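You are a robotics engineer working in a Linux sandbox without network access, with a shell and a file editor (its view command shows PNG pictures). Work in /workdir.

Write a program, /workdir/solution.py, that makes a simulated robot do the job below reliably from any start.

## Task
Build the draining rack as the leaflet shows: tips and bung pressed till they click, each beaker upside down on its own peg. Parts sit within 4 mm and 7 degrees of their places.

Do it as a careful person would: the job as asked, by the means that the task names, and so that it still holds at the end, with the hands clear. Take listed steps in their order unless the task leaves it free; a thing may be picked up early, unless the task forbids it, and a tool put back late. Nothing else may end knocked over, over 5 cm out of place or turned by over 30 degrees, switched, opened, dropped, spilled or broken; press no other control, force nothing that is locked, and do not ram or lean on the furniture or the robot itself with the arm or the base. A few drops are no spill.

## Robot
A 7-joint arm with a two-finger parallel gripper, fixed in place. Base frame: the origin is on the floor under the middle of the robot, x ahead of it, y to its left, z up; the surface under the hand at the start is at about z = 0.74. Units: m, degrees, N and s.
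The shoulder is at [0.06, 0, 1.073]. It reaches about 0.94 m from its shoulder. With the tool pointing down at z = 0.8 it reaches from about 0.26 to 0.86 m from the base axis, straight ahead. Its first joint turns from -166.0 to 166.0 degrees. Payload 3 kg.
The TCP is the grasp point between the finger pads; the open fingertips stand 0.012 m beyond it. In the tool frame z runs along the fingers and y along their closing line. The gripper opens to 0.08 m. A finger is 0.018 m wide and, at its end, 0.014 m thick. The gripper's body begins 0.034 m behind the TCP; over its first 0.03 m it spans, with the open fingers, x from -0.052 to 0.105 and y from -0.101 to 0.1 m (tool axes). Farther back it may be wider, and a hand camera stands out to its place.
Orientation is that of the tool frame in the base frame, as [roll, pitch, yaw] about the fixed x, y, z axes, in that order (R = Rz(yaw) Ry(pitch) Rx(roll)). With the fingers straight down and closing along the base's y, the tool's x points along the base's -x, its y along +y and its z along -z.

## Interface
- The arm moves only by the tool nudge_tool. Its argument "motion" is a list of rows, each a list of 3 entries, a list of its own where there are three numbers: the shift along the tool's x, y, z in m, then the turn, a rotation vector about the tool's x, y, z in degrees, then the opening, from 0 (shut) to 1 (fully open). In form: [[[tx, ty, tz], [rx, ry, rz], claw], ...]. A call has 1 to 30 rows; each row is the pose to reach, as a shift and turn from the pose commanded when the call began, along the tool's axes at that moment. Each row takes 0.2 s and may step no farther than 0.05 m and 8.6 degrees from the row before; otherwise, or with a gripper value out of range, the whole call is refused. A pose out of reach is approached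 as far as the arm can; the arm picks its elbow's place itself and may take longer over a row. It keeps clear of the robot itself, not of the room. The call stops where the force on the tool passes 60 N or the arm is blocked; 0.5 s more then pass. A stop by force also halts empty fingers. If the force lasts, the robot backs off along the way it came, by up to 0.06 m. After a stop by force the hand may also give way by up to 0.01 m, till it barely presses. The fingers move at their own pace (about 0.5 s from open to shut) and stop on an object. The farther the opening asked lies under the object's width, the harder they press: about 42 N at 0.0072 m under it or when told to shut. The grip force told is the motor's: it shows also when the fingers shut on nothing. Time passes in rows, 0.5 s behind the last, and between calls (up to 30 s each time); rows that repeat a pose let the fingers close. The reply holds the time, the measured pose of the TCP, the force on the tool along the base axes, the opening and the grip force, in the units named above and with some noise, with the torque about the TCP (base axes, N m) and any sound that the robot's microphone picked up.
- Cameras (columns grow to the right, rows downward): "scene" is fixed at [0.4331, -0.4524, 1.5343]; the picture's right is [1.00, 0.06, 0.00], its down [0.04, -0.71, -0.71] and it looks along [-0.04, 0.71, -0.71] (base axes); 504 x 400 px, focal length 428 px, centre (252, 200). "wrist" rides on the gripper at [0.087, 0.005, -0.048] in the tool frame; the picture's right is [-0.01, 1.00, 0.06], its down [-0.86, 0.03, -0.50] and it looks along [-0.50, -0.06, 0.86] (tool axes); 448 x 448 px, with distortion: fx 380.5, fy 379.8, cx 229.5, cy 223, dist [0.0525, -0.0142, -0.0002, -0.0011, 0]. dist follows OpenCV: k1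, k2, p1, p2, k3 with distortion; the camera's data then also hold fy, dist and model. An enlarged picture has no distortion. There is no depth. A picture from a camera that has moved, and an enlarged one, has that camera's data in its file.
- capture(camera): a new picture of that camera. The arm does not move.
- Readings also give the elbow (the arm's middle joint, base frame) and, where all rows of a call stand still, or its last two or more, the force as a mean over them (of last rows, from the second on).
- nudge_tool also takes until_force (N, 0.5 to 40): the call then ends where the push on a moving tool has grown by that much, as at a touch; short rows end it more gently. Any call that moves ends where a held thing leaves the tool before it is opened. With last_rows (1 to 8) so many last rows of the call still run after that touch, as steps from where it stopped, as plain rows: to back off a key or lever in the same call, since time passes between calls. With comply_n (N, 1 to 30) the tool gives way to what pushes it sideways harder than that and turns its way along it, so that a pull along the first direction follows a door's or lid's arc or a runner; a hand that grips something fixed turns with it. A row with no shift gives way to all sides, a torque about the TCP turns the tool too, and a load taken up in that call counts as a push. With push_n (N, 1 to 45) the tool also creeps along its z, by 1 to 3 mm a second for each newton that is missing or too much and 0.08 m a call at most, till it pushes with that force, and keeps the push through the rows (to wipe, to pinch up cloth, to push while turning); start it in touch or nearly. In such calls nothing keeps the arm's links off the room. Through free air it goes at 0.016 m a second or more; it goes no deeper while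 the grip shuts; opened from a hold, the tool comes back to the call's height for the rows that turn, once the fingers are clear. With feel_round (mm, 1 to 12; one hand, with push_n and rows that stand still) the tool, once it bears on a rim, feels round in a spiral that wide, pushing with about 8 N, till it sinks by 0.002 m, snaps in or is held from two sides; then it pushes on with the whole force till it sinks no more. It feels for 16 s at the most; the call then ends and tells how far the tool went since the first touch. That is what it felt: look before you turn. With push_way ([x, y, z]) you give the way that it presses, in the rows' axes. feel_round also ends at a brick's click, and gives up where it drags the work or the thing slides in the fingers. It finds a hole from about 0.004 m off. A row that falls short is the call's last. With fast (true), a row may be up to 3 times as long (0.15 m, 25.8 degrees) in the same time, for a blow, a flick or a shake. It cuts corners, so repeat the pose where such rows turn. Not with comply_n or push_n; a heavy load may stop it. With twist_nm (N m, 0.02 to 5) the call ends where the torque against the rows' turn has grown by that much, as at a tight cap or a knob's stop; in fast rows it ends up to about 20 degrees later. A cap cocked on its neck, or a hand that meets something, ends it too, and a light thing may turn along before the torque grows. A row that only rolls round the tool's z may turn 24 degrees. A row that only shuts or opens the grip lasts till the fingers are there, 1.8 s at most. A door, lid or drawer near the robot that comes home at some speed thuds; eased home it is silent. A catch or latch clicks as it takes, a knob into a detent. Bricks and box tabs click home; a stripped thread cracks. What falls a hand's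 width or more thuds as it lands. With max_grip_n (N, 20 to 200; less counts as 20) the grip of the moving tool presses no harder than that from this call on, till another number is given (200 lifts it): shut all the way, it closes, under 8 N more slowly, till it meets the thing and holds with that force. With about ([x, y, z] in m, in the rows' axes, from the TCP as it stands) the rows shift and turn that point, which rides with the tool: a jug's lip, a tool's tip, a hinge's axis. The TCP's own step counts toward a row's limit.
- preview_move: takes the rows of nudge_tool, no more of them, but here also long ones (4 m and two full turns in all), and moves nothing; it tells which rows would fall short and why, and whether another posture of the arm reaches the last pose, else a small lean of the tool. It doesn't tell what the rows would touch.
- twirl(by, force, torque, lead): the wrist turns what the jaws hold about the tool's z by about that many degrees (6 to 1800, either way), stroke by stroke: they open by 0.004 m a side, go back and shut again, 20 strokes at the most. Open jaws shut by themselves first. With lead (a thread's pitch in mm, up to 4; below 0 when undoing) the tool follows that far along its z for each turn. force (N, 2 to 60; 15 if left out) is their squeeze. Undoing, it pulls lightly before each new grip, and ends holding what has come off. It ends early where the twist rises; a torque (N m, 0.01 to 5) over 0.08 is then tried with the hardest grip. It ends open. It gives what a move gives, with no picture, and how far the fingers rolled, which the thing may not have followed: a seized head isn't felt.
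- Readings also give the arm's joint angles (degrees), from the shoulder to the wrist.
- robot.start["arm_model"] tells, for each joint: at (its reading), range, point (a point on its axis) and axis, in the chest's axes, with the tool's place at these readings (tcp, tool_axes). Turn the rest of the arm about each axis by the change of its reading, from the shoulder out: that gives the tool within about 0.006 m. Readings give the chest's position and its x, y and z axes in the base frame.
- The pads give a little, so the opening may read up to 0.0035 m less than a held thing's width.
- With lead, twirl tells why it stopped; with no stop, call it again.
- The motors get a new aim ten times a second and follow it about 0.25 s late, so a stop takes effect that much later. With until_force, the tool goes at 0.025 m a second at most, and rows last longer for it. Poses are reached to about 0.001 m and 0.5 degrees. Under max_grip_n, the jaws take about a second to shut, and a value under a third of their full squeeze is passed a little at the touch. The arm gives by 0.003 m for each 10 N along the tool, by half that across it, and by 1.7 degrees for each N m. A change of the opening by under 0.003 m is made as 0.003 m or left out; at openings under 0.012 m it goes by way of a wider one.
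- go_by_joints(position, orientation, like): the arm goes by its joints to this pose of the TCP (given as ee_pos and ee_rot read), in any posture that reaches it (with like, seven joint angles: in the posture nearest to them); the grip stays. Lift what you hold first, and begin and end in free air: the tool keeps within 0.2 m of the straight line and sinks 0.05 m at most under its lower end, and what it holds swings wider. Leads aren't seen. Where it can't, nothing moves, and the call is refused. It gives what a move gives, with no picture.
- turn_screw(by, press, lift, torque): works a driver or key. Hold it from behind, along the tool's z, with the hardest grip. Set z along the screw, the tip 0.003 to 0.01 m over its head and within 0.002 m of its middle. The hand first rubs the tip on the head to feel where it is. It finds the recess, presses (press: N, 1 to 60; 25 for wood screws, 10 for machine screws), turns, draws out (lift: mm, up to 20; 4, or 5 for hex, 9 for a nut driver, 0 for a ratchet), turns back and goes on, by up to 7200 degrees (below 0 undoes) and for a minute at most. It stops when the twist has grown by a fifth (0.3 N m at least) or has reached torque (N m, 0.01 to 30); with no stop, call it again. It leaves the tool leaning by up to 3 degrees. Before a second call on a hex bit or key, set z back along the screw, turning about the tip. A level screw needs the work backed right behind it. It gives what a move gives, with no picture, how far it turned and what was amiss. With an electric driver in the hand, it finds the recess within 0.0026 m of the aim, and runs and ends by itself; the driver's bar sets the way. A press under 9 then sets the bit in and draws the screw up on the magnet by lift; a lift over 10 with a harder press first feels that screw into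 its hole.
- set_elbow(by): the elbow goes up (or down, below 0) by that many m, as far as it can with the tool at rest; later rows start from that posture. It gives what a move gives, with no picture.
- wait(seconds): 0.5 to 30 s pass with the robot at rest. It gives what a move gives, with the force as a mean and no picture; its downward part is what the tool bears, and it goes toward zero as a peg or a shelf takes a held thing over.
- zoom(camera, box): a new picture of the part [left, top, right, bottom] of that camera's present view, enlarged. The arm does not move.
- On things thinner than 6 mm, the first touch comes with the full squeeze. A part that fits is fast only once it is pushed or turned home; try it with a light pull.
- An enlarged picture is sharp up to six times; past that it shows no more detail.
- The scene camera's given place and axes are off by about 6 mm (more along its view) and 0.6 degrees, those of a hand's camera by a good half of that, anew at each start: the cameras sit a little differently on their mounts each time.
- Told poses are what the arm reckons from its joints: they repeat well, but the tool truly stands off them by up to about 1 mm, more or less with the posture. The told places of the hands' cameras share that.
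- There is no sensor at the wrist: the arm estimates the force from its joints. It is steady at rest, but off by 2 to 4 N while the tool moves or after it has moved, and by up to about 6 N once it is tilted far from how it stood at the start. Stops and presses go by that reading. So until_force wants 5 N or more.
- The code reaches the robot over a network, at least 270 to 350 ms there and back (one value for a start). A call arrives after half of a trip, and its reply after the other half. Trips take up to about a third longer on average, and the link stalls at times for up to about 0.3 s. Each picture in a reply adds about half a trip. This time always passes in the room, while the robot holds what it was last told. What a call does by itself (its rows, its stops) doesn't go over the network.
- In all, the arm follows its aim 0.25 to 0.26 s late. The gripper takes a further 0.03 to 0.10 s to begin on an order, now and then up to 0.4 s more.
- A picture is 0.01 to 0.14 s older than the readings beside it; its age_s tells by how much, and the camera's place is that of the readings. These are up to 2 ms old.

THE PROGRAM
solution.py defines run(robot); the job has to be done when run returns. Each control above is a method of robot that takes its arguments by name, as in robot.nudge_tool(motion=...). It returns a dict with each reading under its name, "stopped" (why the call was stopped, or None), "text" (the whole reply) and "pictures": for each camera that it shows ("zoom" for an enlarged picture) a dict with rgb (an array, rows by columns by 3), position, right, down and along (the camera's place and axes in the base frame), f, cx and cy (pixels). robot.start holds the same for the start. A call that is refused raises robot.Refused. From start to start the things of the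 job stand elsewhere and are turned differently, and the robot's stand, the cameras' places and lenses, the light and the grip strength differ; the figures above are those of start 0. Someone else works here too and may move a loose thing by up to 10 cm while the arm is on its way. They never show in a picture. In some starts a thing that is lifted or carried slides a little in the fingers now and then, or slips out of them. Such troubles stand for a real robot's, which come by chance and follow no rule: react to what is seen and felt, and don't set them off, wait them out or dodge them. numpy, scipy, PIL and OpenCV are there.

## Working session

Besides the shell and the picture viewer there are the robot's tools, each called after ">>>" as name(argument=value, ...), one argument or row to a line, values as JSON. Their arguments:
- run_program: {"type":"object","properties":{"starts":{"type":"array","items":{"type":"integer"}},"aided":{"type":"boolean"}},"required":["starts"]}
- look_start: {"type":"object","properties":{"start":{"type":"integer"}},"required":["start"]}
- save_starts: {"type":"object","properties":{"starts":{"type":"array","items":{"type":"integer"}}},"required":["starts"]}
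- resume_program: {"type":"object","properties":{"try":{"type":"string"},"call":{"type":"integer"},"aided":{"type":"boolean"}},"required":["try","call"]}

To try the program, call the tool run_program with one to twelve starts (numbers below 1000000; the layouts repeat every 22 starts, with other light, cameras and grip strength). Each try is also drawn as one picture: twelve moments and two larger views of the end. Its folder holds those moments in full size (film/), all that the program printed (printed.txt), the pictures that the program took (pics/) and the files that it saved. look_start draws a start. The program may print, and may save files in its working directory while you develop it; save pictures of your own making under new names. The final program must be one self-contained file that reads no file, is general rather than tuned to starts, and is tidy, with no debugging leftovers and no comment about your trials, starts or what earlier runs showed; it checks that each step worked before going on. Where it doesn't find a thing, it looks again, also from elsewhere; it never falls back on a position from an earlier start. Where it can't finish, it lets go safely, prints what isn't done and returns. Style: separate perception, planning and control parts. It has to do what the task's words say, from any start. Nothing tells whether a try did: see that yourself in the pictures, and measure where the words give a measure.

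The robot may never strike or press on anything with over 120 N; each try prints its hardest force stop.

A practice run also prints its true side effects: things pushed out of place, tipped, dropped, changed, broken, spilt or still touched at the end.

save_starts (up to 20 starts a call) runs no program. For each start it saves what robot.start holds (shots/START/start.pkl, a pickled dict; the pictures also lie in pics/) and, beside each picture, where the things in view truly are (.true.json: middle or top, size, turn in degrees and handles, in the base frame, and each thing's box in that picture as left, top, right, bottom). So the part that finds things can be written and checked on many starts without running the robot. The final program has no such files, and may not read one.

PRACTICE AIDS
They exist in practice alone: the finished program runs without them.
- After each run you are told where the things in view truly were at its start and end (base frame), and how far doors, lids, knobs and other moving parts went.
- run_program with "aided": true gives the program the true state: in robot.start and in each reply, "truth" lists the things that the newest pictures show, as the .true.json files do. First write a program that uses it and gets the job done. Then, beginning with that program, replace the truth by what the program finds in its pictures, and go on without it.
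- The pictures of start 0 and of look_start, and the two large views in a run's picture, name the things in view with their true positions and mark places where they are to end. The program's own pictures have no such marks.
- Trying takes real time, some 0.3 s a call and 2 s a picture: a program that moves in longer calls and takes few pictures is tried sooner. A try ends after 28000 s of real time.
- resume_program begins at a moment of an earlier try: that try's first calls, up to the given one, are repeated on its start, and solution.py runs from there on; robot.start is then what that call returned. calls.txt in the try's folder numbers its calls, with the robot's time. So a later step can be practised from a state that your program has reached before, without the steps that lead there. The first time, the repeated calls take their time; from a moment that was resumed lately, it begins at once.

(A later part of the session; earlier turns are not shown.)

```bash
cd /workdir && cat src/40_scene.py
```

```text
# ======================================================================================
# Perception: what is where
# ======================================================================================

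LEAST_QUALITY, LEAST_SCORE = 0.3, 0.24


def rest_poses(kind, fall=(0, 0)):
    """The poses of a part on a tray or the table, at all headings; an upright hoop leans in its holders."""
    lying = max(fall) % 180 > 0
    step = np.clip(0.35 / kind.shape.radius, 6, 20) if lying else 180 if kind.round else 9
    leans = (-6, 0, 6) if kind.name == "hoop" and not lying else (0,)
    return [shifted(kind.shape.resting(turn(Z * yaw) @ turn(Y * lean + (*fall, 0))), Z * 2 * MM)
            for yaw in np.arange(0, 360 if lying else 180, step) for lean in leans]


def track_held(held, view, taken, first_view):
    """A held part, given in the tool frame, as the view shows it; it may have slid or swung between the pads.

    A slip counts for less if it would also have fitted the first view, which shows the part as it was taken.
    """
    tool, first_tool, tight = view.tool, first_view.tool, (0.5, 0.6, 0.3, 0.4, 0.5, 0.6)
    axes = frame(tool[:3, 3], tool_rotation(heading(tool[:3, 1]) - 90))

    def fitted(x, z, swing, spread):
        start = axes @ frame(MM * np.array([x, 0, z]), turn(Y * swing)) @ inverse(axes)
        return refined(held.moved(start @ tool), [view], (), spread, (4, 2.5, 2), axes).moved(inverse(tool))

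    def at_first(slip):
        return refined(taken.moved(first_tool @ slip @ inverse(first_tool)), [first_view], (), tight, (2.5, 2)).quality

    def best(slips, spread):
        options = [(0, 0, 0, steady)]
        for part in (fitted(*slip, spread) for slip in slips):
            if part.quality > steady.quality:
                slip = part.pose @ inverse(steady.pose)
                distance, angle = difference(np.eye(4), slip)
                doubt = max(at_first(slip) - usual + 0.05, 0) + 0.002 * (distance / MM + angle / 2)
                options.append((part.quality - doubt, distance, angle, part))
        return max(options, key=lambda option: option[0])

    steady, usual = fitted(0, 0, 0, tight), at_first(np.eye(4))
    sliding, distance, _, slid = best([(0, z, 0) for z in range(-4, 17, 4)], (0.4, 0.6, 3, 0.4, 0.7, 0.6))
    swinging, _, angle, swung = best(itertools.product((0, -5, 5), (0, 6), range(-20, 21, 10)), (2, 0.6, 3, 0.7, 5, 1))
    scores = [steady.quality if steady.sightings > 0.08 else 1,
              sliding - (0.025 if distance > 2.5 * MM else 0.1), swinging - (0.14 if angle > 5 else 0.25)]
    note('hand', held.kind.name, np.argmax(scores), 'w %.1f r %.2f' % (view.opening * 1000, usual), *['| %s q %.2f' % (dpose(held.pose, t.pose), t.quality) for t in (steady, slid, swung)])  # DEV
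    return (steady, slid, swung)[np.argmax(scores)]


def ground_edges(plane, views, things):
    """Which points of a level grid show an edge that is not one of the things', and which are seen at all."""
    votes, seen = np.zeros((2, *plane.shape[:2]), np.float32)
    for view in views:
        bare = np.uint8(view.clear)
        for thing in things:
            cv2.fillConvexPoly(bare, cv2.convexHull(np.int32(view.project(thing.corners).clip(-9999, 9999))), 0)
        bare = cv2.erode(bare, np.ones((7, 7)))
        edges = np.uint8(np.linalg.norm(np.float32(np.dstack(view.slopes)), axis=2) > 3.5 * 64)
        pixels = view.project(plane)
        votes += view.sample(cv2.morphologyEx(edges, cv2.MORPH_CLOSE, np.ones((3, 3))) & bare, pixels)
        seen += view.sample(bare, pixels)
    return np.float32(votes > 0.6 * seen), np.float32(seen > 0)


def long_lines(edges, seen):
    """The cells on long straight edges: the rims of the trays and the table's own edges."""
    lines = np.zeros(edges.shape, np.uint8)
    for angle in range(0, 180, 2):
        end = np.rint(32 * toward(angle)[:2]).astype(int)
        line = cv2.line(np.zeros((65, 65), np.uint8), 32 - end, 32 + end, 1)
        for_it, in_all = (cv2.filter2D(layer, -1, line / line.sum()) for layer in (edges, seen))
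        lines |= cv2.dilate(np.uint8((for_it > 0.93 * in_all) & (in_all > 0.55)), line)
    inset = cv2.GaussianBlur(np.float32(lines), (0, 0), 2.0)
    return (inset > 0.3) & (inset > 0.93 * cv2.dilate(inset, np.ones((3, 3))))


class Scene:
    """The rack, the leaflet, the rims of the trays and all parts, loose or fitted."""

    def __init__(self, rack, scale, shoulder):
        self.rack, self.level, self.shoulder = rack, rack.pose[2, 3], shoulder
        self.kinds = {kind.name: replace(kind, scale=scale) for kind in PARTS}
        self.leaflet, self.hues = None, []
        self.loose, self.fitted = [], {}
        self.first_views, self.first_parts, self.phantoms = [], [], []
        self.table = self.bumps = np.empty((0, 3))

    def things(self, without=()):
        return [thing for thing in (self.rack, self.leaflet, *self.loose, *self.fitted.values())
                if thing and thing not in without]

    def spots(self, centre, reach):
        spots = grid((*centre[:2], self.level), reach, 4 * MM).reshape(-1, 3)
        distances = gaps(spots, self.shoulder)
        return spots[(distances > 0.25) & (distances < 1.0) & (gaps(spots, centre) < reach)]

    def elbow_room(self, spots, without=()):
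        """How far each spot is from the nearest bump or thing."""
        taken = np.vstack([self.bumps, *(apply(thing.pose, thing.shape.cloud[::20]) for thing in self.things(without))])
        return cKDTree(taken[:, :2]).query(spots[:, :2])[0]

    def add_bumps(self, points):
        self.bumps = np.vstack([self.bumps, points])

    def missing(self):
        """The kinds of which not all parts are known."""
        return [kind for kind in self.kinds.values()
                if sum(thing.kind is kind for thing in self.things()) < len(kind.seats)]

    def open_seats(self, kind):
        return [number for number in range(len(kind.seats)) if (kind.name, number) not in self.fitted]

    def seat(self, kind, number, lean=(0, 0, 0)):
        """The pose that a part has to get; a peg, and what is on it, may lean."""
        seat = self.rack.pose @ frame(np.array(kind.seats[number]) * kind.mm)
        return turned(seat, lean, self.pivot(number)) if kind.wobbles else seat

    def to_come(self, kind):
        """The parts that are yet to be fitted before those of this kind, each in its seat."""
        earlier = itertools.takewhile(lambda other: other is not kind, self.kinds.values())
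        return [Thing(other.shape, self.seat(other, number), other)
                for other in earlier for number in self.open_seats(other)]

    def pivot(self, number):
        return apply(self.rack.pose, np.array([*PEG_SOCKETS[number], PEG_PIVOT]) * self.kinds["peg"].mm)

    def lean(self, part, number):
        """How a peg leans, as a rotation vector, by a sighting of it, of its tip or of its beaker."""
        axis = part.pose[:3, 2] if part.kind.name == "beaker" else unit(part.top - self.pivot(number))
        lean = np.degrees(np.cross(Z, axis))
        return unit(lean) * min(np.linalg.norm(lean), PEG_PLAY)

    def misfit(self, part, number):
        """How far a part is beside and above its seat, and by how many degrees it is tilted or turned."""
        error = inverse(self.seat(part.kind, number, self.lean(part, number))) @ part.pose
        x, y, z = apply(error, part.shape.middle) - part.shape.middle
        twist = 0 if part.kind.round else wrapped(heading(error[:3, 0]), 180)
        return np.hypot(x, y), z, np.hypot(angle_between(error[:3, 2], Z), twist)

    def sits(self, part, number):
        beside, above, angle = self.misfit(part, number)
        return np.hypot(beside, above) < 3.5 * MM and angle < 6 and (above < 2 * MM or not part.kind.pressed)

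    def pairs(self, kind):
        """The loose parts of a kind that may go next, each with the number of an open seat."""
        seats = self.open_seats(kind)
        parts = sorted((part for part in self.loose if part.kind is kind),
                       key=lambda part: gap(part.middle, self.rack.middle))
        if kind.name == "beaker":
            errors = [[wrapped(part.hue - self.hues[number]) ** 2 for part in parts] for number in seats]
            pairs = [(parts[column], seats[row]) for row, column in zip(*linear_sum_assignment(errors))]
        else:
            pairs = list(itertools.product(parts, seats))
        return [(part, number) for part, number in pairs if number == seats[0] or self.astray(part)]

    def astray(self, part):
        """Whether a loose part has fallen over or is on the rack."""
        foot = apply(inverse(self.rack.pose), [(*part.middle[:2], self.level + 8 * MM)])
        return part.fallen or bool(self.rack.shape.encloses(foot)[0])

    def entered(self, kind):
        """A loose part that sits in its seat or only wants pressing home, with the seat's number; or two Nones."""
        reach = kind.depth * kind.mm + 2 * MM * kind.clicks
        for part, number in self.pairs(kind) if kind not in self.missing() else ():
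            beside, above, angle = self.misfit(part, number)
            on_its_way = kind.pressed and beside < 3.5 * MM and angle < 8 and abs(above) < reach
            if on_its_way or self.sits(part, number):
                return part, number
        return None, None

    def accept(self, part, number):
        """Counts a part as fitted."""
        if part.kind.pressed:
            part.pose = self.seat(part.kind, number)
        self.loose.remove(part)
        self.fitted[part.kind.name, number] = part

    def review(self, views):
        """Counts the fitted parts as loose again that don't seem to sit; a part vouches for those under it."""
        self.find_rack(views)
        uppermost = {part.kind.seats[key[1]][:2]: key for key, part in self.fitted.items()}
        for name, number in uppermost.values():
            part = self.fitted[name, number]
            fresh = self.refit(part, views)
            note('review', name, number, 'q %.2f s %.2f' % (fresh.quality, fresh.sightings), np.array(self.misfit(fresh, number)) * (1000, 1000, 1))  # DEV
            if fresh.sightings > 1 and not (self.confirms(fresh, views, part) and self.sits(fresh, number)):
                self.loose.append(self.fitted.pop((name, number)))

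    def confirms(self, thing, views, replaced=None):
        """Whether a fitted thing met enough edges, and has the colour that it should have."""
        others = self.things([thing, replaced])
        return thing.quality > LEAST_QUALITY and (not thing.kind or tinted_share(thing, views, others) > 0.4)

    def refit(self, part, views):
        """The best fit of a part near its pose; tall parts are also tried leaning, and poor fits shifted."""
        def fitted(pose):
            return refined(replace(part, pose=pose), views, self.things([part]), (3, 3, 2, 3, 3, 4))
        sides = [toward(angle) for angle in range(0, 360, 60)]
        first = fitted(part.pose)
        fits = [first] + [fitted(turned(part.pose, 7 * side)) for side in sides if part.shape.high[2] > 0.05]
        best = max(fits, key=lambda thing: thing.quality + 0.02 * (thing is first))
        fits = [best] + [fitted(shifted(part.pose, 8 * MM * side)) for side in sides if best.quality < 0.55]
        return max(fits, key=lambda thing: thing.quality + 0.1 * (thing is best))

    def update(self, part, views):
        """Fits a part to the views again; tells whether it is still there."""
        fresh = self.refit(part, views)
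        if fresh.sightings > 0.2 and self.confirms(fresh, views, part):
            part.pose, part.quality = fresh.pose, fresh.quality
            return True
        return False

    def drop_absent(self, views):
        """Forgets the loose parts whose places are in plain view and empty; returns them."""
        fits = [(part, refined(part, views, self.things(), (2, 2, 1, 1, 1, 2), (4, 1.5))) for part in self.loose]
        absent = [part for part, fresh in fits if fresh.sightings > 0.6 and not self.confirms(fresh, views, part)]
        self.loose = [part for part in self.loose if part not in absent]
        return absent

    def peg_lean(self, number, view):
        peg = refined(self.fitted["peg", number], [view], self.things(), (0.3, 0.3, 0.2, 1.5, 1.5, 0.01),
                      (5, 2.5, 1.5), frame(self.pivot(number)))
        note('peg', self.lean(peg, number), 'q %.2f' % peg.quality)  # DEV
        return self.lean(peg, number)

    def track_rack(self, views, guesses=()):
        """Follows the rack, which slides easily, with all that is on it; tells whether it was made out."""
        others = self.things([self.rack])
        last = shifted(self.rack.pose, Z * (self.level - self.rack.pose[2, 3]))
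        starts = [(last, (3, 1.5, 1))] + [(pose, (12, 7, 4, 2, 1)) for pose in (last, *guesses)]
        fits = [refined(replace(self.rack, pose=pose), views, others, (3, 3, 0.5, 0.01, 0.01, 1), reaches)
                for pose, reaches in starts]
        best = max(fits, key=lambda thing: thing.quality)
        note('rack', dpose(self.rack.pose, best.pose), 'q %.2f s %.2f' % (best.quality, best.sightings))  # DEV
        if best.quality < 0.42 or best.sightings < 0.06:
            return False
        motion = best.pose @ inverse(self.rack.pose)
        for thing in (self.rack, *self.fitted.values()):
            thing.pose = motion @ thing.pose
        return True

    def find_rack(self, views):
        """Finds the rack again after it has been moved."""
        if self.track_rack(views):
            return True
        rests = [frame(rotation=turn(Z * yaw) @ self.rack.pose[:3, :3]) for yaw in range(-40, 41, 2)]
        plain = Shape(RACK[:-5], self.kinds["peg"].scale, 2.5)
        return self.track_rack(views, candidates(plain, None, views, self.spots(self.rack.middle, 0.16), rests, 8))

    def find_leaflet(self, views):
        """Finds the leaflet by its plan of the finished rack, and reads the beakers' colours off it."""
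        facing = heading(self.shoulder - self.rack.middle)
        rests = [frame(Z * LEAFLET_FOOT, turn(Z * (facing + 90 + yaw)) @ turn(X * LEAFLET_SLOPE))
                 for yaw in range(-72, 73, 8)]
        panel, sheet = Shape(PANEL), Shape(LEAFLET, spacing=3)
        found = [refined(Thing(panel, pose), views, spread=(4, 4, 1, 0.3, 0.3, 5))
                 for pose in candidates(panel, None, views, self.spots(self.rack.middle, 0.6), rests, 16)]
        found = [thing for thing in found if thing.quality > 0.65 and thing.sightings > 1.2]
        if found:
            pose = max(found, key=lambda thing: thing.quality).pose
            self.leaflet = refined(Thing(sheet, pose), views, spread=(3, 3, 1, 0.5, 0.5, 2), reaches=(8, 4, 2))
            discs = [Thing(Shape([Piece([(5, 0, 0), (4, 0.1, 0), (0, 0.1, 0)], at=(*at, 0))]), self.leaflet.pose)
                     for at in PANEL_DISCS]
            self.hues = [mean_hue(disc, views) for disc in discs]

    def score(self, part, views):
        """How well the views bear out a fitted part: by its edges, its colour, and how often it shows."""
        tinted = min(tinted_share(part, views, self.things()) / 0.7, 1)
        return own_edges(part, views, self.things()) * tinted * min(part.sightings / min(len(views) / 3, 2), 1)

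    def right_way_round(self, part, views):
        """The part as fitted, or turned in a way in which it can rest and accounts for more edges."""
        kind, poses = part.kind, []
        if part.fallen or (0, 180) in kind.falls:
            poses.append(turned(part.pose, 180 * part.pose[:3, 1], part.middle))
        if kind.small and (part.fallen or part.quality < 0.6):
            foot = np.r_[part.middle[:2], max(part.corners[:, 2].min() - 2 * MM, self.level)]
            poses += [shifted(rest, foot) for fall in [(0, 0), *kind.falls] for rest in rest_poses(kind, fall)[::2]]
        fits = [part] + [self.refit(replace(part, pose=pose), views) for pose in poses]
        return max(fits, key=lambda thing: thing.evidence * (1 + 0.025 * thing.pose[2, 2]))

    def has_no_room(self, part):
        """Whether a part would be inside the rack's plate or another thing; unlike ones may nest on the rack."""
        skin = apply(inverse(self.rack.pose) @ part.pose, part.shape.skin)
        in_plate = self.rack.shape.encloses(skin) & (skin[:, 2] < (PLATE_TOP - 3) * part.kind.mm)
        unlike = [other for other in self.fitted.values() if other.kind.tint != part.kind.tint]
        return in_plate.mean() > 0.15 or any(map(part.overlaps, self.things([self.rack, *unlike])))

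    def least_score(self, part):
        """The score that a find needs; more where one like it has proved false."""
        return LEAST_SCORE + 0.12 * sum(part.kind is other.kind and part.overlaps(other) for other in self.phantoms)

    def is_background(self, part):
        """Whether the same edges showed while the part was still elsewhere."""
        at_first = [other for other in self.first_parts if other.kind is part.kind]
        if len(at_first) < len(part.kind.seats) or any(map(part.overlaps, at_first)):
            return False
        before = refined(part, self.first_views, [self.rack, *self.first_parts], (2, 2, 1, 1, 1, 2), (3, 1.2))
        return before.sightings > 1 and before.quality > 0.7 * part.quality

    def guesses(self, kind, views, spots, anyhow):
        """Poses at which a part may be: upright on the spots, or anyhow, also fallen over or on the rack."""
        poses, falls = [], [(0, 0)]
        if anyhow:
            on_rack = spots[self.rack.shape.encloses(apply(inverse(self.rack.pose), spots + Z * 8 * MM))]
            spots = np.vstack([spots, on_rack + Z * 15 * MM, on_rack + Z * 25 * MM])
            seated = [Thing(kind.shape, self.seat(kind, number), kind) for number in self.open_seats(kind)]
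            poses, falls = [self.refit(part, views).pose for part in seated], falls + kind.falls
        for fall in falls:
            poses += candidates(kind.shape, kind.tint, views, spots, rest_poses(kind, fall), 2 * len(kind.seats) + 6)
        return poses

    def find_parts(self, views, spots, anyhow):
        """Adds the missing parts that the views show on the spots."""
        for view in views:
            view.explain(self.things())
        found = [refined(Thing(kind.shape, pose, kind), views, self.things(),
                         (4, 4, 4, 8, 8, 8) if anyhow else (4, 4, 2, 4, 4, 5), (6, 4, 2.5, 1.2))
                 for kind in self.missing() for pose in self.guesses(kind, views, spots, anyhow)]
        scores = {part: self.score(part, views) for part in found}
        self.found = list(scores.items())  # DEV
        for guess in sorted(found, key=scores.get, reverse=True):
            if scores[guess] < 0.17 or guess.kind not in self.missing() or self.has_no_room(guess):
                continue
            part = self.right_way_round(self.refit(guess, views), views)
            if self.score(part, views) > self.least_score(part) and not self.is_background(part):
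                note('found', part.kind.name, part.middle * 1000, 'score %.2f>%.2f tilt %.0f' % (scores[guess], self.score(part, views), part.tilt))  # DEV
                part.hue = mean_hue(part, views, self.things())
                self.loose.append(part)

    def remember(self, views):
        """Keeps how things stood at first, the bumps on the table (rims, holders of hoops and pegs) and its flat spots."""
        self.first_views, self.first_parts = views, [replace(part) for part in self.loose]
        plane = grid(self.rack.pose[:3, 3] + Z * 7 * MM, 0.74, 2 * MM)
        edges, seen = ground_edges(plane, views, self.things())
        legs = {"hoop": (-28, 28), "peg": (0,)}
        feet = [apply(part.pose, Y * y * part.kind.mm) for part in self.loose for y in legs.get(part.kind.name, ())]
        holders = [grid((x, y, self.level + 16 * MM), 6 * MM, 4 * MM).reshape(-1, 3) for x, y, _ in feet]
        rims = plane[long_lines(edges, seen)] + Z * 5.4 * MM
        for part in self.loose:
            rims = rims[~part.shape.encloses(apply(inverse(part.pose), rims), 0.5 * MM)]
        self.bumps = np.vstack([rims, *holders])

        spots = plane[::5, ::5].reshape(-1, 3) - Z * 7 * MM
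        plain = (cv2.blur(edges, (71, 71)) < 0.01) & (cv2.blur(seen, (71, 71)) > 0.9)
        corners = np.vstack([thing.corners[:, :2] for thing in self.things()])
        middles = np.array([part.middle[:2] for part in (self.rack, *self.loose)])
        row = np.linalg.svd(middles - middles.mean(axis=0))[2][0]
        beyond = [middles.mean(axis=0) + 0.9 * side * row for side in (1, -1)]
        among, beside = (Delaunay(np.vstack([corners, *more])).find_simplex(spots[:, :2]) >= 0 for more in ([], beyond))
        self.table = spots[(among | (beside & plain[::5, ::5].ravel())) & (gaps(spots, self.shoulder) > 0.3)]
```

```bash
cd /workdir && cat src/50_planning.py
```

```text
# ======================================================================================
# Planning
# ======================================================================================

FULL_OPENING = 80 * MM
PLAY = 9 * MM
WRIST_RADIUS = 0.11
PAD_PLACES = [(0, 0, 0), (0, 6, 0.5), (4, 7, 1.5), (-4, 7, 1.5), (6.3, 9.3, 4), (-6.3, 9.3, 4)]  # tool x, z and cost


def tool_rotation(yaw, pitch=0.0):
    """Fingers down and the camera looking along the yaw; a pitch swings the fingers toward the camera."""
    return turn(Z * yaw) @ np.diag([-1.0, 1.0, -1.0]) @ turn(Y * pitch)


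def box_points(low, high, spacing):
    axes = [np.linspace(a, b, int(np.ceil((b - a) / spacing)) + 1) for a, b in zip(low, high)]
    points = np.stack(np.meshgrid(*axes), axis=-1).reshape(-1, 3)
    return points[np.any((points == low) | (points == high), axis=1)] * MM


FINGER = np.vstack([box_points((-9, 0, -12), (9, 14, 12), 2), box_points((-11, 5, -34), (11, 27, -10), 3)])
FINGERTIP = box_points((-9, 0, 12), (9, 14, 12), 5)
HAND = np.vstack([box_points((-22, -102, -58), (22, 102, -34), 5), box_points((-33, -104, -105), (33, 104, -58), 7),
                  box_points((-53, -18, -85), (-22, 18, -38), 5), box_points((22, -26, -90), (116, 32, -33), 5),
                  box_points((-50, -50, -250), (50, 50, -105), 14)])
FINGER_CORNERS, HAND_CORNERS = (points[ConvexHull(points).vertices] for points in (FINGER, HAND))


def finger_points(opening, finger=FINGER):
    finger = finger + Y * opening / 2
    return np.vstack([finger, finger * (1, -1, 1)])


def finger_gaps(tool, opening, points):
    """How far the points nearby are from where the fingers pass as they shut; under the fingertips it counts triple."""
    x, y, z = apply(inverse(tool), points[gaps(points, tool[:3, 3]) < 0.08]).T
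    across = np.maximum(np.abs(y) - opening / 2 - 14 * MM, (opening - PLAY) / 2 - np.abs(y))
    return np.linalg.norm(np.maximum([np.abs(x) - 9 * MM, across, 3 * (z - 12 * MM)], 0), axis=0)


def body_points(opening, held=None):
    """Points on the hand, on the fingers and on what they hold, in the tool frame."""
    load = [held.corners, apply(held.pose, held.shape.skin)] if held else []
    return np.vstack([HAND, finger_points(opening), *load])


class Kinematics:
    def __init__(self, start):
        model = start["arm_model"]
        chest = frame(start["chest position"], np.array(start["chest axes"]).T)
        self.rest, self.limits = np.array(model["at"]), np.array(model["range"])
        self.points = apply(chest, model["point"])
        self.axes = unit(np.array(model["axis"]) @ chest[:3, :3].T)
        self.tool = chest @ frame(model["tcp"], Rotation.from_matrix(np.array(model["tool_axes"]).T).as_matrix())
        self.shoulder = self.points[0]

    def forward(self, joints):
        """The tool's pose, and a point and the direction of each joint's axis."""
        pose, lines = np.eye(4), []
        for point, axis, angle in zip(self.points, self.axes, joints - self.rest):
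            lines.append((apply(pose, point), pose[:3, :3] @ axis))
            rotation = turn(axis * angle)
            pose = pose @ frame(point - rotation @ point, rotation)
        return pose @ self.tool, np.array(lines)

    def path(self, start, end):
        """The tool's poses while all joints turn evenly from one posture to another."""
        steps = int(np.abs(np.subtract(end, start)).max() / 2) + 2
        return [self.forward(joints)[0] for joints in np.linspace(start, end, steps)]

    def solve(self, pose, reserve=6.0):
        """Joint angles for the pose with the elbow up and well inside all limits, or None."""
        bearing = heading(pose[:3, 3] - self.shoulder)
        joints = np.array([bearing, 20, 0, 100, 0, 60, wrapped(bearing + 135 - heading(pose[:3, 1])) - 45])
        for _ in range(20):
            tool, lines = self.forward(joints)
            error = np.r_[(pose - tool)[:3, 3], 0.2 * cv2.Rodrigues(pose[:3, :3] @ tool[:3, :3].T)[0].ravel()]
            if np.linalg.norm(error) < 1e-4:
                joints[6] = wrapped(joints[6] + 45) - 45
                inside = np.all((joints > self.limits[:, 0] + 5 + reserve) & (joints < self.limits[:, 1] - 5 - reserve))
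                return joints if inside and joints[3] > 30 + reserve and joints[5] > 5 + reserve else None
            slopes = np.c_[np.cross(lines[:, 1], tool[:3, 3] - lines[:, 0]), 0.2 * lines[:, 1]].T
            slopes[:, 2] = 0
            step = np.degrees(slopes.T @ np.linalg.solve(slopes @ slopes.T + 1e-5 * np.eye(6), error))
            joints = joints + step * min(1, 25 / np.abs(step).max())
        return None


class Relief:
    """Height maps of the things round a place, grown by each of some margins (mm)."""

    def __init__(self, things, floor, centre, reach=0.25, step=1, margins=(1, 2, 3, 5, 8, 12, 17)):
        self.corner, self.step, self.margins = centre[:2] - reach, step * MM, margins
        self.size = int(2 * reach / self.step)
        heights = np.full((self.size, self.size), floor, np.float32)
        for thing in things:
            if gap(thing.middle, centre) < 1.5 * reach + thing.shape.radius:
                points = apply(thing.pose, thing.shape.cloud)
                np.maximum.at(heights, self.cells(points), np.float32(points[:, 2]))
        heights[[0, -1]] = heights[:, [0, -1]] = floor
        discs = [np.uint8(np.linalg.norm(grid(np.zeros(3), m // step, 1), axis=2) < m // step + 0.5) for m in margins]
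        self.layers = [cv2.dilate(heights, disc) + margin * MM for disc, margin in zip(discs, margins)]

    def cells(self, points):
        return tuple(np.clip((points[:, :2] - self.corner) / self.step, 0, self.size - 1).astype(int).T)

    def room(self, points):
        """The widest margin by which the points clear everything, also on their way straight up."""
        cells = self.cells(points)
        return max((m for m, layer in zip(self.margins, self.layers) if np.all(points[:, 2] > layer[cells])), default=0)


def spins(kind, pose):
    """The poses in which a part looks as it does in this one."""
    first = heading(pose[2]) if kind.round and abs(pose[2, 2]) < 0.9 else 0
    return np.array([pose @ frame(rotation=turn(Z * (first + spin))) for spin in range(0, 360, 10 if kind.round else 180)])


def grips(part):
    """Yields tool poses in the part's frame, each with the width between the pads and a cost."""
    kind = part.kind
    for hold in kind.pinches if part.fallen else kind.holds:
        if part.fallen:
            ways = itertools.product((-90, 90) if hold.endwise and kind.round else range(-180, 180, 4), PAD_PLACES)
        else:
            ways = [(pitch, (0, 0, abs(pitch) / 20)) for pitch in (0, 10, -10, 20, -20, 30, -30, 40, 47)]
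        place = frame(np.array(hold.at) * kind.mm, turn(X * 90 * hold.endwise))
        for pitch, (pad_x, pad_z, cost) in ways:
            for flip in (0, 180) if any(hold.at[:2]) or hold.endwise else (0,):
                grip = place @ frame(rotation=tool_rotation(hold.yaw + flip, pitch))
                yield grip @ frame((-pad_x * MM, 0, -pad_z * MM)), hold.width * kind.mm, hold.cost + cost


@dataclass
class Seat:
    """A goal at which a part has to get one pose."""
    pose: np.ndarray

    @property
    def place(self):
        return self.pose[:3, 3]

    def poses(self, kind, grip):
        yield 0, spins(kind, self.pose)


@dataclass
class Spot:
    """A flat goal, where a part may head any way, tilted about the closing line; the first tilt is best."""
    place: np.ndarray
    tilts: list = (0,)

    @cached_property
    def headings(self):
        return np.array([frame(self.place, turn(Z * yaw)) for yaw in range(0, 360, 15)])

    def poses(self, kind, grip):
        for tilt in self.tilts if abs(grip[2, 1]) < 0.5 else ():
            for sign in (1, -1) if tilt else (1,):
                rest = kind.shape.resting(turn(sign * tilt * grip[:3, 1]))
                yield abs(tilt - self.tilts[0]) / 8, self.headings @ rest


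class Bed(Spot):
    """A flat goal, where a part lies on its side."""

    def poses(self, kind, grip):
        approach = unit(grip[:3, 2] * (1, 1, 0))
        for fall in (np.array([*fall, 0]) for fall in kind.falls if max(fall) < 180):
            axis = np.cross(Z, approach)
            axis = axis if kind.round else np.sign(np.round(axis @ fall)) * unit(fall)
            if axis @ axis > 0.5:
                yield 0, self.headings @ kind.shape.resting(turn(max(fall) * axis))


@dataclass
class Transfer:
    """How to move a part to a goal: the tool's pose in the part's frame, and the part's pose at the end."""
    part: Thing
    goal: object
    grip: np.ndarray
    width: float
    end: np.ndarray
    cost: float


class Planner:
    def __init__(self, kinematics, camera, scene):
        self.kinematics, self.camera, self.scene = kinematics, camera, scene

    def overview(self, margin, without=()):
        return Relief(self.scene.things(without), self.scene.level + 15 * MM, self.scene.rack.middle, 0.8, 5, (margin,))

    def is_free(self, pose, held=None):
        """Whether the hand can get to this pose and has plenty of room there."""
        body = body_points(FULL_OPENING, held)
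        return self.kinematics.solve(pose) is not None and self.overview(55).room(apply(pose, body)) > 0

    def route(self, start, goal, body, margin):
        """Poses from above the start to above the goal along which the body's points keep the margin."""
        relief, shoulder = self.overview(margin), self.kinematics.shoulder

        def moved(pose, height, reach):
            outward = (pose[:3, 3] - shoulder) * (1, 1, 0)
            return shifted(pose, Z * max(height - pose[2, 3], 0) - unit(outward) * max(gap(outward, 0 * Z) - reach, 0))

        def clear(poses):
            return all(relief.room(apply(pose, body)) for pose in poses)

        lowest = min(start[2, 3], goal[2, 3])
        options = itertools.product(np.arange(0, 0.46, 0.015), (1.0, 0.7, 0.6, 0.5))
        for rise, reach in sorted(options, key=lambda option: option[0] - 0.2 * option[1]):
            corners = [moved(pose, lowest + rise, r) for pose, r in ((start, 1), (start, reach), (goal, reach), (goal, 1))]
            if not clear(corners):
                continue
            corners = corners[:1] + [b for a, b in zip(corners, corners[1:]) if not np.allclose(a, b)]
            joints = [self.kinematics.solve(pose, 0.0) for pose in corners]
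            if any(angles is None for angles in joints):
                continue
            legs = list(map(self.kinematics.path, joints, joints[1:]))
            if all(map(clear, legs)):
                return legs
        return None

    def viewpoint(self, thing, unlike, distances=(0.26, 0.33, 0.42)):
        """A free pose that shows as much as possible of the thing, from another side than the given pose does."""
        relief, others = self.overview(30), self.scene.things([thing])
        body = body_points(FULL_OPENING)
        old_way = thing.middle - (unlike @ self.camera.in_tool)[:3, 3]
        options = []
        for yaw, tilt, distance in itertools.product(range(0, 360, 20), (10, 25, 38), distances):
            pose = looking_at(self.camera, thing.middle, yaw, tilt, distance)
            if relief.room(apply(pose, body)):
                eye = (pose @ self.camera.in_tool)[:3, 3]
                points = apply(thing.pose, thing.shape.outline(apply(inverse(thing.pose), eye), 30)[0])
                spread = min(angle_between(old_way, thing.middle - eye), 45) / 45
                turning = difference(pose, unlike)[1] / 360
                options.append((1.5 * hidden_by(others, eye, points).mean() - spread + turning + 2 * distance, pose))
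        options.sort(key=lambda option: option[0])
        return next((pose for _, pose in options if self.kinematics.solve(pose) is not None), None)

    def crowding(self, tool, opening, relief, floor):
        """A cost for how little room the hand has in this pose."""
        scene, fingers = self.scene, apply(tool, finger_points(opening))
        finger_room = relief.room(fingers)
        if finger_room < 1:
            return np.inf
        hand = apply(tool, HAND)
        hand_room = min(relief.room(hand), (hand[:, 2].min() - min(floor, scene.level + 4 * MM)) / MM)
        low = hand[hand[:, 2] < scene.level + 22 * MM]
        if len(low) and len(scene.bumps):
            hand_room = min(hand_room, cKDTree(low).query(scene.bumps, distance_upper_bound=0.02)[0].min() / MM - 2)
        if hand_room < 3:
            return np.inf
        cost = 6 * max(1 - finger_room / 8, 0) ** 2 + 8 * max(1 - hand_room / 17, 0) ** 2
        return cost + 2 * np.linalg.norm(np.exp(-0.5 * (finger_gaps(tool, opening, scene.bumps) / (3 * MM)) ** 2))

    def reaches(self, tool, rise):
        """Whether the arm gets to the pose and up from it, with its wrist well clear of everything."""
        joints = self.kinematics.solve(tool)
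        if joints is None or self.kinematics.solve(shifted(tool, Z * rise)) is None:
            return False
        wrist = self.kinematics.forward(joints)[1][5, 0]
        points = np.vstack([apply(thing.pose, thing.shape.skin) for thing in self.scene.things()])
        return min(wrist[2] - self.scene.level, np.linalg.norm(points - wrist, axis=1).min()) > WRIST_RADIUS

    def strains(self, tools, width, floor, like=None):
        """Costs for how far tool poses slant and are turned; infinite where the hand would meet the floor."""
        if like is None:
            like = tool_rotation(heading(tools[0, :3, 3] - self.kinematics.shoulder) + 45)
        slants, turns = (np.degrees(np.arccos(np.clip(cosines, -1, 1))) for cosines in
                         (-tools[:, 2, 2], ((tools[:, :3, :3] * like[:3, :3]).sum(axis=(1, 2)) - 1) / 2))
        fingers, hand = ((tools[:, 2, :3] @ corners.T).min(axis=1) + tools[:, 2, 3]
                         for corners in (finger_points(width + PLAY, FINGER_CORNERS), HAND_CORNERS))
        possible = (slants < 78) & (np.abs(tools[:, 2, 1]) < 0.35) & (fingers > floor + 1.5 * MM) \
            & (hand > self.scene.level + 3 * MM)
        return np.where(possible, (slants / 30) ** 2 + turns / 300, np.inf)

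    def easiest(self, poses, grip, width, relief, floor, rise, like=None, limit=np.inf):
        """Of a part's poses the one in which the grip is easiest, after its cost."""
        tools = poses @ grip
        options = [(cost + self.crowding(tools[k], width + PLAY, relief, floor), k)
                   for k, cost in enumerate(self.strains(tools, width, floor, like)) if cost < limit]
        return next(((cost, poses[k]) for cost, k in sorted(options) if cost < limit and self.reaches(tools[k], rise)),
                    (np.inf, None))

    def transfer(self, part, goal, like=None, without=(), also=(), limit=np.inf, origin=None):
        """The easiest way to take the part where it is, or else at an origin, and bring it to the goal; or None."""
        others = [*self.scene.things([part, *without]), *also]
        there = Relief(others, 0, goal.place)
        if origin:
            here, floor = Relief(others, 0, origin.place), origin.place[2]
        else:
            here, floor = Relief(others + [part] * part.fallen, 0, part.middle), part.corners[:, 2].min()
        options, best, as_it_is = [], None, [(0, spins(part.kind, part.pose))]
        for grip, width, cost in grips(part):
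            for _, starts in origin.poses(part.kind, grip) if origin else as_it_is:
                least = cost + self.strains(starts @ grip, width, floor, like).min()
                for extra, ends in goal.poses(part.kind, grip) if least < limit else ():
                    strain = self.strains(ends @ grip, width, goal.place[2]).min()
                    options.append((least + extra + strain, cost + extra, grip, width, starts, ends))
        for least, cost, grip, width, starts, ends in sorted(options, key=lambda option: option[0]):
            if least >= limit:
                break
            taking, start = self.easiest(starts, grip, width, here, floor, 0.13, like, limit - cost)
            if start is None:
                continue
            setting, end = self.easiest(ends, grip, width, there, goal.place[2], 0.1, None, limit - cost - taking)
            if end is not None:
                taken = replace(part, pose=start) if origin else part
                limit, spin = cost + taking + setting, inverse(taken.pose) @ start
                best = Transfer(taken, goal, spin @ grip, width, end @ inverse(spin), limit)
        return best

    def cheapest(self, part, ways, limit=np.inf):
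        """The easiest transfer by one of the ways, each an extra cost, an origin and a goal; or None."""
        best = None
        for extra, origin, goal in ways:
            if plan := self.transfer(part, goal, limit=limit - extra, origin=origin):
                best, limit = plan, plan.cost + extra
        return best

    def reorient(self, held, pose, width):
        """The equivalent of the pose that suits the way in which a part now sits in the hand, or None."""
        there = Relief(self.scene.things(), 0, pose[:3, 3])
        return self.easiest(spins(held.kind, pose), inverse(held.pose), width, there, self.scene.level, 0.1)[1]

    def fingertips_on(self, part):
        """The pose in which the shut fingers stand on top of a part."""
        relief = Relief(self.scene.things([part]), 0, part.top)
        poses = [frame(part.top + Z * 12 * MM, tool_rotation(yaw)) for yaw in range(0, 360, 15)]
        return min(poses, key=lambda pose: (self.kinematics.solve(pose) is None,
                                            self.crowding(pose, 0, relief, self.scene.level)))

    def free_spots(self, part, count):
        """Flat spots where the part is in nobody's way, each after its cost."""
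        scene = self.scene
        spots, room = scene.table, scene.elbow_room(scene.table, [part] * part.fallen)
        cost = gaps(spots, part.middle) + 10 * np.maximum(gaps(spots, scene.shoulder) - 0.74, 0)
        cost[room < (part.shape.radius if part.fallen else part.shape.high[0]) + 12 * MM] = np.inf
        for other in scene.things([part, scene.rack, scene.leaflet]) + scene.to_come(part.kind):
            wanted = 0.15 if part.fallen or other.shape.high[2] < part.shape.high[2] - 0.025 else 0.11
            cost += 20 * np.maximum(wanted - gaps(spots, other.middle), 0)
        if part.fallen:
            cost += 15 * np.maximum(0.13 - room, 0)
        for _ in range(count):
            if np.isfinite(cost).any():
                yield 5 * cost.min(), spots[cost.argmin()] + Z * 2 * MM
                cost[gaps(spots, spots[cost.argmin()]) < (0.07 if part.fallen else 0.03)] = np.inf

    def parking(self, part, tilts=(0,)):
        """A transfer of the part to a free spot, where it is let go at one of the tilts; or None."""
        return self.cheapest(part, [(cost, None, Spot(spot, tilts)) for cost, spot in self.free_spots(part, 6)])

    def way_back(self, held, plan):
        """Where a held part can be put down: where it was taken, or else just as it hangs on a free spot."""
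        pose = self.reorient(held, plan.part.pose, plan.width)
        for _, spot in self.free_spots(plan.part, 3):
            if pose is None:
                poses = np.array([shifted(held.shape.resting(tool_rotation(yaw) @ held.pose[:3, :3]), spot)
                                  for yaw in range(0, 360, 15)])
                there = Relief(self.scene.things(), 0, spot)
                pose = self.easiest(poses, inverse(held.pose), plan.width, there, self.scene.level, 0.1)[1]
        return plan.part.pose if pose is None else pose

    def uprights(self, part, spot):
        """Goals at which a fallen part is upright again: an open seat if it can't stand, else the spot.

        The bung is too low to be stood up on the table by the slanting hand, so it goes on top of a beaker.
        """
        kind, scene = part.kind, self.scene
        if not kind.stands:
            return [Seat(scene.seat(kind, number)) for number in scene.open_seats(kind)]
        tops = [other.top for other in scene.loose if other.kind.name == "beaker" and other.tilt < 4]
        return [Spot(place, np.linspace(0, kind.rights, 4)) for place in (tops if kind.name == "bung" else [spot])]

    def righting(self, part):
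        """A transfer that stands a fallen part up, or None."""
        spots = self.free_spots(part, 1 if part.kind.name == "bung" else 4)
        return self.cheapest(part, [(cost, None, goal) for cost, spot in spots for goal in self.uprights(part, spot)])

    def laying_out(self, part, limit):
        """A transfer toward laying a fallen part where it can be righted for less than the limit, or None."""
        spots = [spot for _, spot in self.free_spots(part, 8)]
        onward = self.cheapest(part, [(0, Bed(spot), goal) for spot in spots for goal in self.uprights(part, spot)], limit)
        note('onward', onward and (round(onward.cost, 1), onward.part.middle * 1000))  # DEV
        if not onward:
            return None
        bed = Bed(min(spots, key=lambda spot: gap(spot, onward.part.middle)))
        plan = self.cheapest(part, [(0, None, Seat(onward.part.pose)), (6, None, bed)])
        if not plan and part.tilt > 150 and part.kind.round:
            plan = self.parking(part, (102, 114))
        return plan if plan or limit < np.inf else self.clearing(part, bed, np.inf)

    def clearing(self, part, goal, cost):
        """A transfer that takes away what is most in the way of this part, if that helps much; or None."""
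        near = sorted((other for other in self.scene.loose if other is not part and other.kind.stands),
                      key=lambda other: gap(other.middle, part.middle))
        near = [other for other in near[:5] if gap(other.middle, part.middle) < 0.14]
        for count in range(1, 2 + (cost > 12) + (cost > 20)):
            blocker, limit = None, min(cost - 4, 0.6 * cost)
            for group in itertools.combinations(near, count):
                if plan := self.transfer(part, goal, without=group, limit=limit):
                    blocker, limit = group[0], plan.cost
            if blocker:
                return self.parking(blocker)
        return None

    def forestalling(self, part, goal):
        """A transfer that takes away what would be hemmed in once this part is at its goal; or None."""
        scene = self.scene
        for other in scene.loose:
            coming = scene.to_come(other.kind)
            if other.kind.stands and not other.fallen and coming and gap(other.middle, goal.place) < 0.15 \
                    and other.top[2] + 0.02 < goal.place[2] + part.shape.high[2]:
                seat = Seat(scene.seat(other.kind, scene.open_seats(other.kind)[0]))
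                later = self.transfer(other, seat, without=scene.loose, also=coming)
                note('forestall', other.kind.name, other.middle * 1000, later and later.cost)  # DEV
                plan = self.parking(other) if not later or later.cost > 9 else None
                if plan and (not later or plan.cost < later.cost - 4):
                    return plan
        return None

    def detour(self, part, goal, cost):
        """What has to be moved before a part goes to its goal, which costs this much as things stand; or None."""
        if not part.fallen:
            return self.forestalling(part, goal) or (self.clearing(part, goal, cost) if cost > 7 else None)
        plan = self.righting(part) if part.kind.stands else None
        return self.laying_out(part, 0.8 * (plan.cost if plan else cost) - 1) or plan


def looking_at(camera, target, yaw, tilt, distance):
    """The tool pose in which the camera sees the target along the yaw, tilted up from straight down."""
    position, way = camera.in_tool[:3, 3], camera.in_tool[:3, 2]
    rotation = tool_rotation(yaw, heading((way[2], -way[0])) - tilt)
    return frame(target - rotation @ (position + distance * way), rotation)
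```

```bash
cd /workdir && cat src/60_control.py src/90_dev.py drop.py build.py sub.py
```

```text
# ======================================================================================
# Control
# ======================================================================================

ROW_TIME, MOST_ROWS = 0.2, 30
LIGHT_PRESS, FIRM_PRESS, HARD_PRESS = 14, 28, 54


class Setback(Exception):
    """A step did not go as planned."""


class Arm:
    """Moves the tool to poses in the base frame, and keeps track of the pose last commanded."""

    def __init__(self, robot, camera):
        self.robot, self.camera, self.reading = robot, camera, robot.start
        self.kinematics = Kinematics(robot.start)
        self.aim, self.opening = self.pose, self.width

    @property
    def pose(self):
        return tool_pose(self.reading)

    @property
    def width(self):
        return self.reading["grip_width"]

    @property
    def clicked(self):
        return any(sound in self.reading.get("heard", "") for sound in ("snap", "click"))

    def look(self):
        return View(self.robot.capture(camera="wrist")["pictures"]["wrist"], self.camera, self.width)

    def send(self, poses, **options):
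        """Runs one row for each pose; tells whether the tool got through them without a stop."""
        for first in range(0, len(poses), MOST_ROWS):
            chunk = poses[first:first + MOST_ROWS]
            steps = [inverse(self.aim) @ pose for pose in chunk]
            claw = float(np.clip(self.opening / FULL_OPENING, 0, 1))
            rows = [[step[:3, 3].tolist(), turn_vector(step[:3, :3]).tolist(), claw] for step in steps]
            self.reading = self.robot.nudge_tool(motion=rows, **options)
            distance, angle = difference(self.pose, chunk[-1])
            on_course = not self.reading["stopped"] and distance < 1.5 * MM and angle < 0.7
            self.aim = chunk[-1] if on_course else self.pose
            if self.reading["stopped"]:
                return False
        return True

    def follow(self, path, speed=0.22, **options):
        """Goes along the poses, gently at both ends."""
        path = [self.aim, *path]
        spans = [max(distance / speed, angle / 40, 1e-9) for distance, angle in map(difference, path, path[1:])]
        total, ramp = sum(spans), min(0.4, sum(spans))
        times = np.linspace(0, total + ramp, int(np.ceil((total + ramp) / ROW_TIME)) + 1)[1:]
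        done = sum(sign * np.maximum(times - begin, 0) ** 2 for sign, begin in ((1, 0), (-1, ramp), (-1, total)))
        places = np.interp(done / (2 * ramp), np.r_[0, np.cumsum(spans)], np.arange(len(path))) * (1 - 1e-9)
        return self.send([between(path[int(place)], path[int(place) + 1], place % 1) for place in places], **options)

    def move(self, *path, **options):
        if not self.follow(path, **options):
            raise Setback(f"the arm was stopped: {self.reading['stopped']}")

    def swing(self, path):
        """Goes by the joints to the end of a path through free air, which also sets the elbow upright."""
        goal, joints = path[-1], self.kinematics.solve(path[-1], 0.0)
        angles = Rotation.from_matrix(goal[:3, :3]).as_euler("xyz", degrees=True)
        try:
            self.reading = self.robot.go_by_joints(position=goal[:3, 3].tolist(), orientation=angles.tolist(),
                                                   like=joints.tolist())
        except self.robot.Refused:
            self.move(*path)
        self.aim = self.pose if self.reading["stopped"] else goal
        if self.reading["stopped"]:
            raise Setback(f"the arm was stopped: {self.reading['stopped']}")

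    def grip(self, opening, **options):
        self.opening = opening
        self.send([self.aim] * 2, **options)

    def feel_for_hole(self):
        """Rubs the held part on the rim under it till it sinks."""
        way = self.aim[:3, :3].T @ -Z
        self.send([self.aim] * 3, push_n=10, push_way=way.tolist(), feel_round=3)
        self.aim = self.pose

    def press(self, force, travel, home=np.inf, at_home=FIRM_PRESS):
        """Bears straight down till the force or the travel is reached; tells whether something clicked.

        After a click, or once the tool has sunk as far as home, it presses no harder than at_home.
        """
        rest, clicked = self.pose, self.clicked
        for _ in range(14):
            felt, moved = np.array(self.reading["force"]), (self.pose - rest)[:3, 3]
            missing = (min(force, at_home) if clicked or -moved[2] > home else force) - felt[2]
            if missing < 4 or -moved[2] > travel:
                break
            relief = (0.1 * MM * felt - moved) * (1, 1, 0)
            goal = shifted(self.aim, relief - Z * min(0.35 * missing, 6 if felt[2] < 20 else 4) * MM)
            through = self.send([between(self.aim, goal, share) for share in (1 / 3, 2 / 3, 1)])
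            clicked |= self.clicked
            if not through:
                break
            self.aim = goal
        self.follow([frame(self.pose[:3, 3], self.aim[:3, :3])], speed=0.05)
        return clicked or self.clicked
# ---- development only ----
import pickle, time, traceback
np.set_printoptions(precision=1, suppress=True, linewidth=200)
_LOG = open('dev.txt', 'w'); _CALLS = []; _T0 = time.time(); _print = print
def note(*a):
    _print('%3d' % len(_CALLS), *a, file=_LOG, flush=True)
def print(*a):
    note('PRINT', *a); _print(*a)
def dpose(a, b):
    return '%s %s' % ((b - a)[:3, 3] * 1000, turn_vector(b[:3, :3] @ a[:3, :3].T))
class _Spy:
    def __init__(s, r): s.r = r; s.start = r.start; s.Refused = r.Refused
    def __getattr__(s, name):
        def call(**k):
            try: rep = getattr(s.r, name)(**k)
            except s.Refused as e:
                note('REFUSED', name, e); raise
            rec = {a: b for a, b in rep.items() if a != 'pictures'}
            _CALLS.append((name, k, rec))
            if 'ee_pos' in rep:
                std = ('time_s', 'ee_', 'force:', 'wrist_t', 'grip_w', 'finger_f', 'joint a', 'elbow', 'chest', 'joints allow', 'mean force', 'stops so far')
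                extra = [l.split('; the commanded')[0].replace('the force on the tool changed by as much as was asked', 'TOUCH') for l in rep['text'].split('\n') if not l.startswith(std)]
                note('  >', name[:5], len(k.get('motion', '')), {a: b for a, b in k.items() if a not in ('motion', 'position', 'orientation', 'like', 'push_way')} or '',
                     't%.0f' % rep['time_s'], np.array(rep['ee_pos']) * 1000, 'F', np.array(rep['force']), 'w%.1f' % (rep['grip_width'] * 1000), 'g%.0f' % rep['finger_force'], 'j3 %.0f' % rep['joint angles'][2], *extra)
            return rep
        return call
def _wrap(cls, name, fn):
    old = getattr(cls, name)
    def new(self, *a, **k):
        return fn(old, self, *a, **k)
    setattr(cls, name, new)
def _upd(old, self, part, views, *a, **k):
    p = part.pose; r = old(self, part, views, *a, **k)
    note('update', part.kind.name, r, len(views), dpose(p, part.pose), 'q %.2f z %.1f tilt %.1f' % (part.quality, (part.corners[:, 2].min() - self.level) * 1000, angle_between(part.pose[:3, 2], Z)))
    return r
_wrap(Scene, 'update', _upd)
def _conf(old, self, thing, views, *a, **k):
    r = old(self, thing, views, *a, **k)
    if not r: note('unconfirmed', thing.kind and thing.kind.name, thing.middle * 1000, 'q %.2f s %.2f' % (thing.quality, thing.sightings))
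    return r
_wrap(Scene, 'confirms', _conf)
def _fp(old, self, *a, **k):
    r = old(self, *a, **k)
    note('missing', [k.name for k in self.missing()], 'level %.1f' % (self.level * 1000), 'scale %.3f' % self.kinds['peg'].scale, np.array(self.hues))
    return r
_wrap(Scene, 'find_parts', _fp)
def _state(job):
    sc = job.scene
    return dict(n=len(_CALLS), error=job.camera.error, cast=job.camera.cast, told=job.camera.told, scale=sc.kinds['peg'].scale, rack=sc.rack.pose, leaflet=sc.leaflet.pose, table=sc.table, hues=sc.hues,
                loose=[(p.kind.name, p.pose, p.hue) for p in sc.loose], fitted={k: (p.pose, p.hue) for k, p in sc.fitted.items()}, bumps=sc.bumps, first=[(p.kind.name, p.pose, p.hue) for p in sc.first_parts], first_views=[v.n for v in sc.first_views])
_STATES = []; _HELD = []; _th = track_held
def track_held(held, *a):
    _HELD.append((len(_CALLS), held.kind.name, held.pose)); return _th(held, *a)
def _take(old, self, plan, *a, **k):
    _STATES.append(_state(self))
    note('TAKE', plan.part.kind.name, plan.part.middle * 1000, type(plan.goal).__name__, 'tilt %.0f>%.0f' % (plan.part.tilt, angle_between(plan.end[:3, 2], Z)), 'cost %.1f pitch %.0f w %.0f' % (plan.cost, angle_between(plan.grip[:3, 2], -Z), plan.width * 1000), 'real %.0f' % (time.time() - _T0))
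    return old(self, plan, *a, **k)
_wrap(Job, 'take', _take)
def _look(old, self):
    v = old(self); v.n = len(_CALLS); return v
_wrap(Arm, 'look', _look)
def _mark(name):
    def f(old, self, *a, **k):
        _STATES.append(_state(self)); name == 'next_move' or note(name.upper(), *[x * 1000 for x in a if isinstance(x, np.ndarray) and x.size == 3])
        return old(self, *a, **k)
    _wrap(Job, name, f)
for _n in 'search_near', 'search_everywhere', 'next_move': _mark(_n)
_run = run
def run(robot):
    try: _run(_Spy(robot))
    except Exception:
        print(traceback.format_exc()[-900:])
    pickle.dump(dict(calls=_CALLS, states=_STATES, held=_HELD, start={k: v for k, v in robot.start.items()}), open('dev.pkl', 'wb'))
    _print('real %.0f s, cpu %.0f s, %d calls' % (time.time() - _T0, time.process_time(), len(_CALLS)))
# ---- forced drops (development) ----
_RNG = None; _DROP = {}; _JUNK = []; _DROPS = []
_KINDS = dict(dish=.5, bung=.7, grate=.5, hoop=1, pot=.5, insert=.5, peg=1, tip=1, beaker=1)
def _things(old, self, without=()):
    return old(self, without) + [j for j in _JUNK if j not in without]
_wrap(Scene, 'things', _things)
def _insert(old, self, number):
    global _RNG
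    if _RNG is None:
        _RNG = np.random.default_rng(int(abs(self.arm.robot.start['ee_pos'][0]) * 1e4) + int(self.camera.told[0, 3] * 1e6) + SEED)
        for k in PARTS: _DROP[k.name] = int(_RNG.integers(len(k.seats))) if _RNG.random() < _KINDS[k.name] else -1
    kind, arm, scene = self.held.kind, self.arm, self.scene
    if _DROP[kind.name] == len(kind.seats) - len(scene.open_seats(kind)):
        _DROP[kind.name] = -1
        end = self.planner.reorient(self.held, scene.seat(kind, number), self.plan.width)
        goal = shifted(end @ inverse(self.held.pose), Z * (kind.depth * kind.mm + 0.015))
        def send(poses, **o):
            k = int(_RNG.integers(1, len(poses) + 1)); poses = (poses + [poses[-1]] * 3)[:k + 3]
            if len(poses) > 28:
                Arm.send(arm, poses[:-28]); poses = poses[-28:]
            steps = [inverse(arm.aim) @ p for p in poses]
            rows = [[s[:3, 3].tolist(), turn_vector(s[:3, :3]).tolist(), 0.0 if i < len(poses) - 3 else (self.plan.width + 3 * MM) / 0.08] for i, s in enumerate(steps)]
            arm.reading = arm.robot.nudge_tool(motion=rows); arm.aim = arm.pose if arm.reading['stopped'] else poses[-1]
            Arm.send(arm, [arm.aim] * 2)
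            p = self.held.moved(arm.pose)
            note('DROP', kind.name, p.middle * 1000, 'height %.0f' % ((p.corners[:, 2].min() - scene.level) * 1000), 'still held' * int(self.holds()))
            _DROPS.append([kind.name, len(_CALLS), '?'])
            return False
        arm.send = send
        try: self.travel(goal)
        finally: del arm.send
    return old(self, number)
_wrap(Job, 'insert', _insert)
def _skip(scene, name, number):
    kind = scene.kinds[name]
    scene.fitted[name, number] = Thing(kind.shape, frame((-3, -3, 0)), kind)
    mine = [p for p in scene.loose if p.kind is kind]
    if len(mine) > len(scene.open_seats(kind)):
        p = max(mine, key=lambda p: (scene.astray(p), -abs(wrapped(p.hue - scene.hues[number]))))
        scene.loose.remove(p); _JUNK.append(replace(p, kind=None))
    nxt = dict(dish='grate', pot='insert', peg='tip', tip='beaker').get(name)
    if nxt: _skip(scene, nxt, number)
def _persist(old, self, kind):
    try:
        old(self, kind)
        if _DROPS and _DROPS[-1][2] == '?' and not any(p.kind is kind and self.scene.astray(p) for p in self.scene.loose): _DROPS[-1][2] = 'ok %d' % len(_CALLS)
    except Setback:
        note('FAILED', kind.name)
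        if _DROPS and _DROPS[-1][2] == '?': _DROPS[-1][2] = 'FAIL %d' % len(_CALLS)
        else: _DROPS.append([kind.name, 'no drop', 'FAIL %d' % len(_CALLS)])
        self.withdraw(); self.held = None; self.lost = []
        _skip(self.scene, kind.name, self.scene.open_seats(kind)[0])
_wrap(Job, 'persist', _persist)
_SE = {}
def _se(old, self):
    key = len(self.scene.fitted); _SE[key] = _SE.get(key, 0) + 1
    if _SE[key] <= 1: old(self)
_wrap(Job, 'search_everywhere', _se)
_wrap(Scene, 'review', lambda *a: None)
def print(*a): note('PRINT', *a); 'Traceback' in str(a) or 'Error' in str(a) and _print(*a)
_run2 = run
def run(robot):
    _run2(robot); _print('; '.join('%s %s %s' % tuple(d) for d in _DROPS))
SEED = 1
import glob,sys
dev='final' not in sys.argv
parts=[open(f).read().rstrip()+'\n' for f in sorted(glob.glob('/workdir/src/[1-%s]*.py'%('9' if dev else '8')))]
s='\n\n'.join(parts)
if not dev: s=''.join(l for l in s.splitlines(True) if not l.rstrip().endswith('# DEV'))
for a in sys.argv[1:]:
    if a.endswith('.py'): s+='\n'+open(a).read()
compile(s,'solution.py','exec');open('/workdir/solution.py','w').write(s);print(len(s.splitlines()),'lines')
def sub(p,a,b):
    p='/workdir/src/'+p if not p.startswith('/') else p
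    import glob; p=glob.glob(p+'*')[0]
    s=open(p).read(); assert s.count(a)==1,(p,s.count(a),a); open(p,'w').write(s.replace(a,b))
def between(p,a,z,b):
    import glob; p=glob.glob('/workdir/src/'+p+'*')[0]
    s=open(p).read(); assert s.count(a)==1,(p,s.count(a),a); i=s.index(a); j=s.index(z,i+1) if z else len(s); open(p,'w').write(s[:i]+b+s[j:])
```

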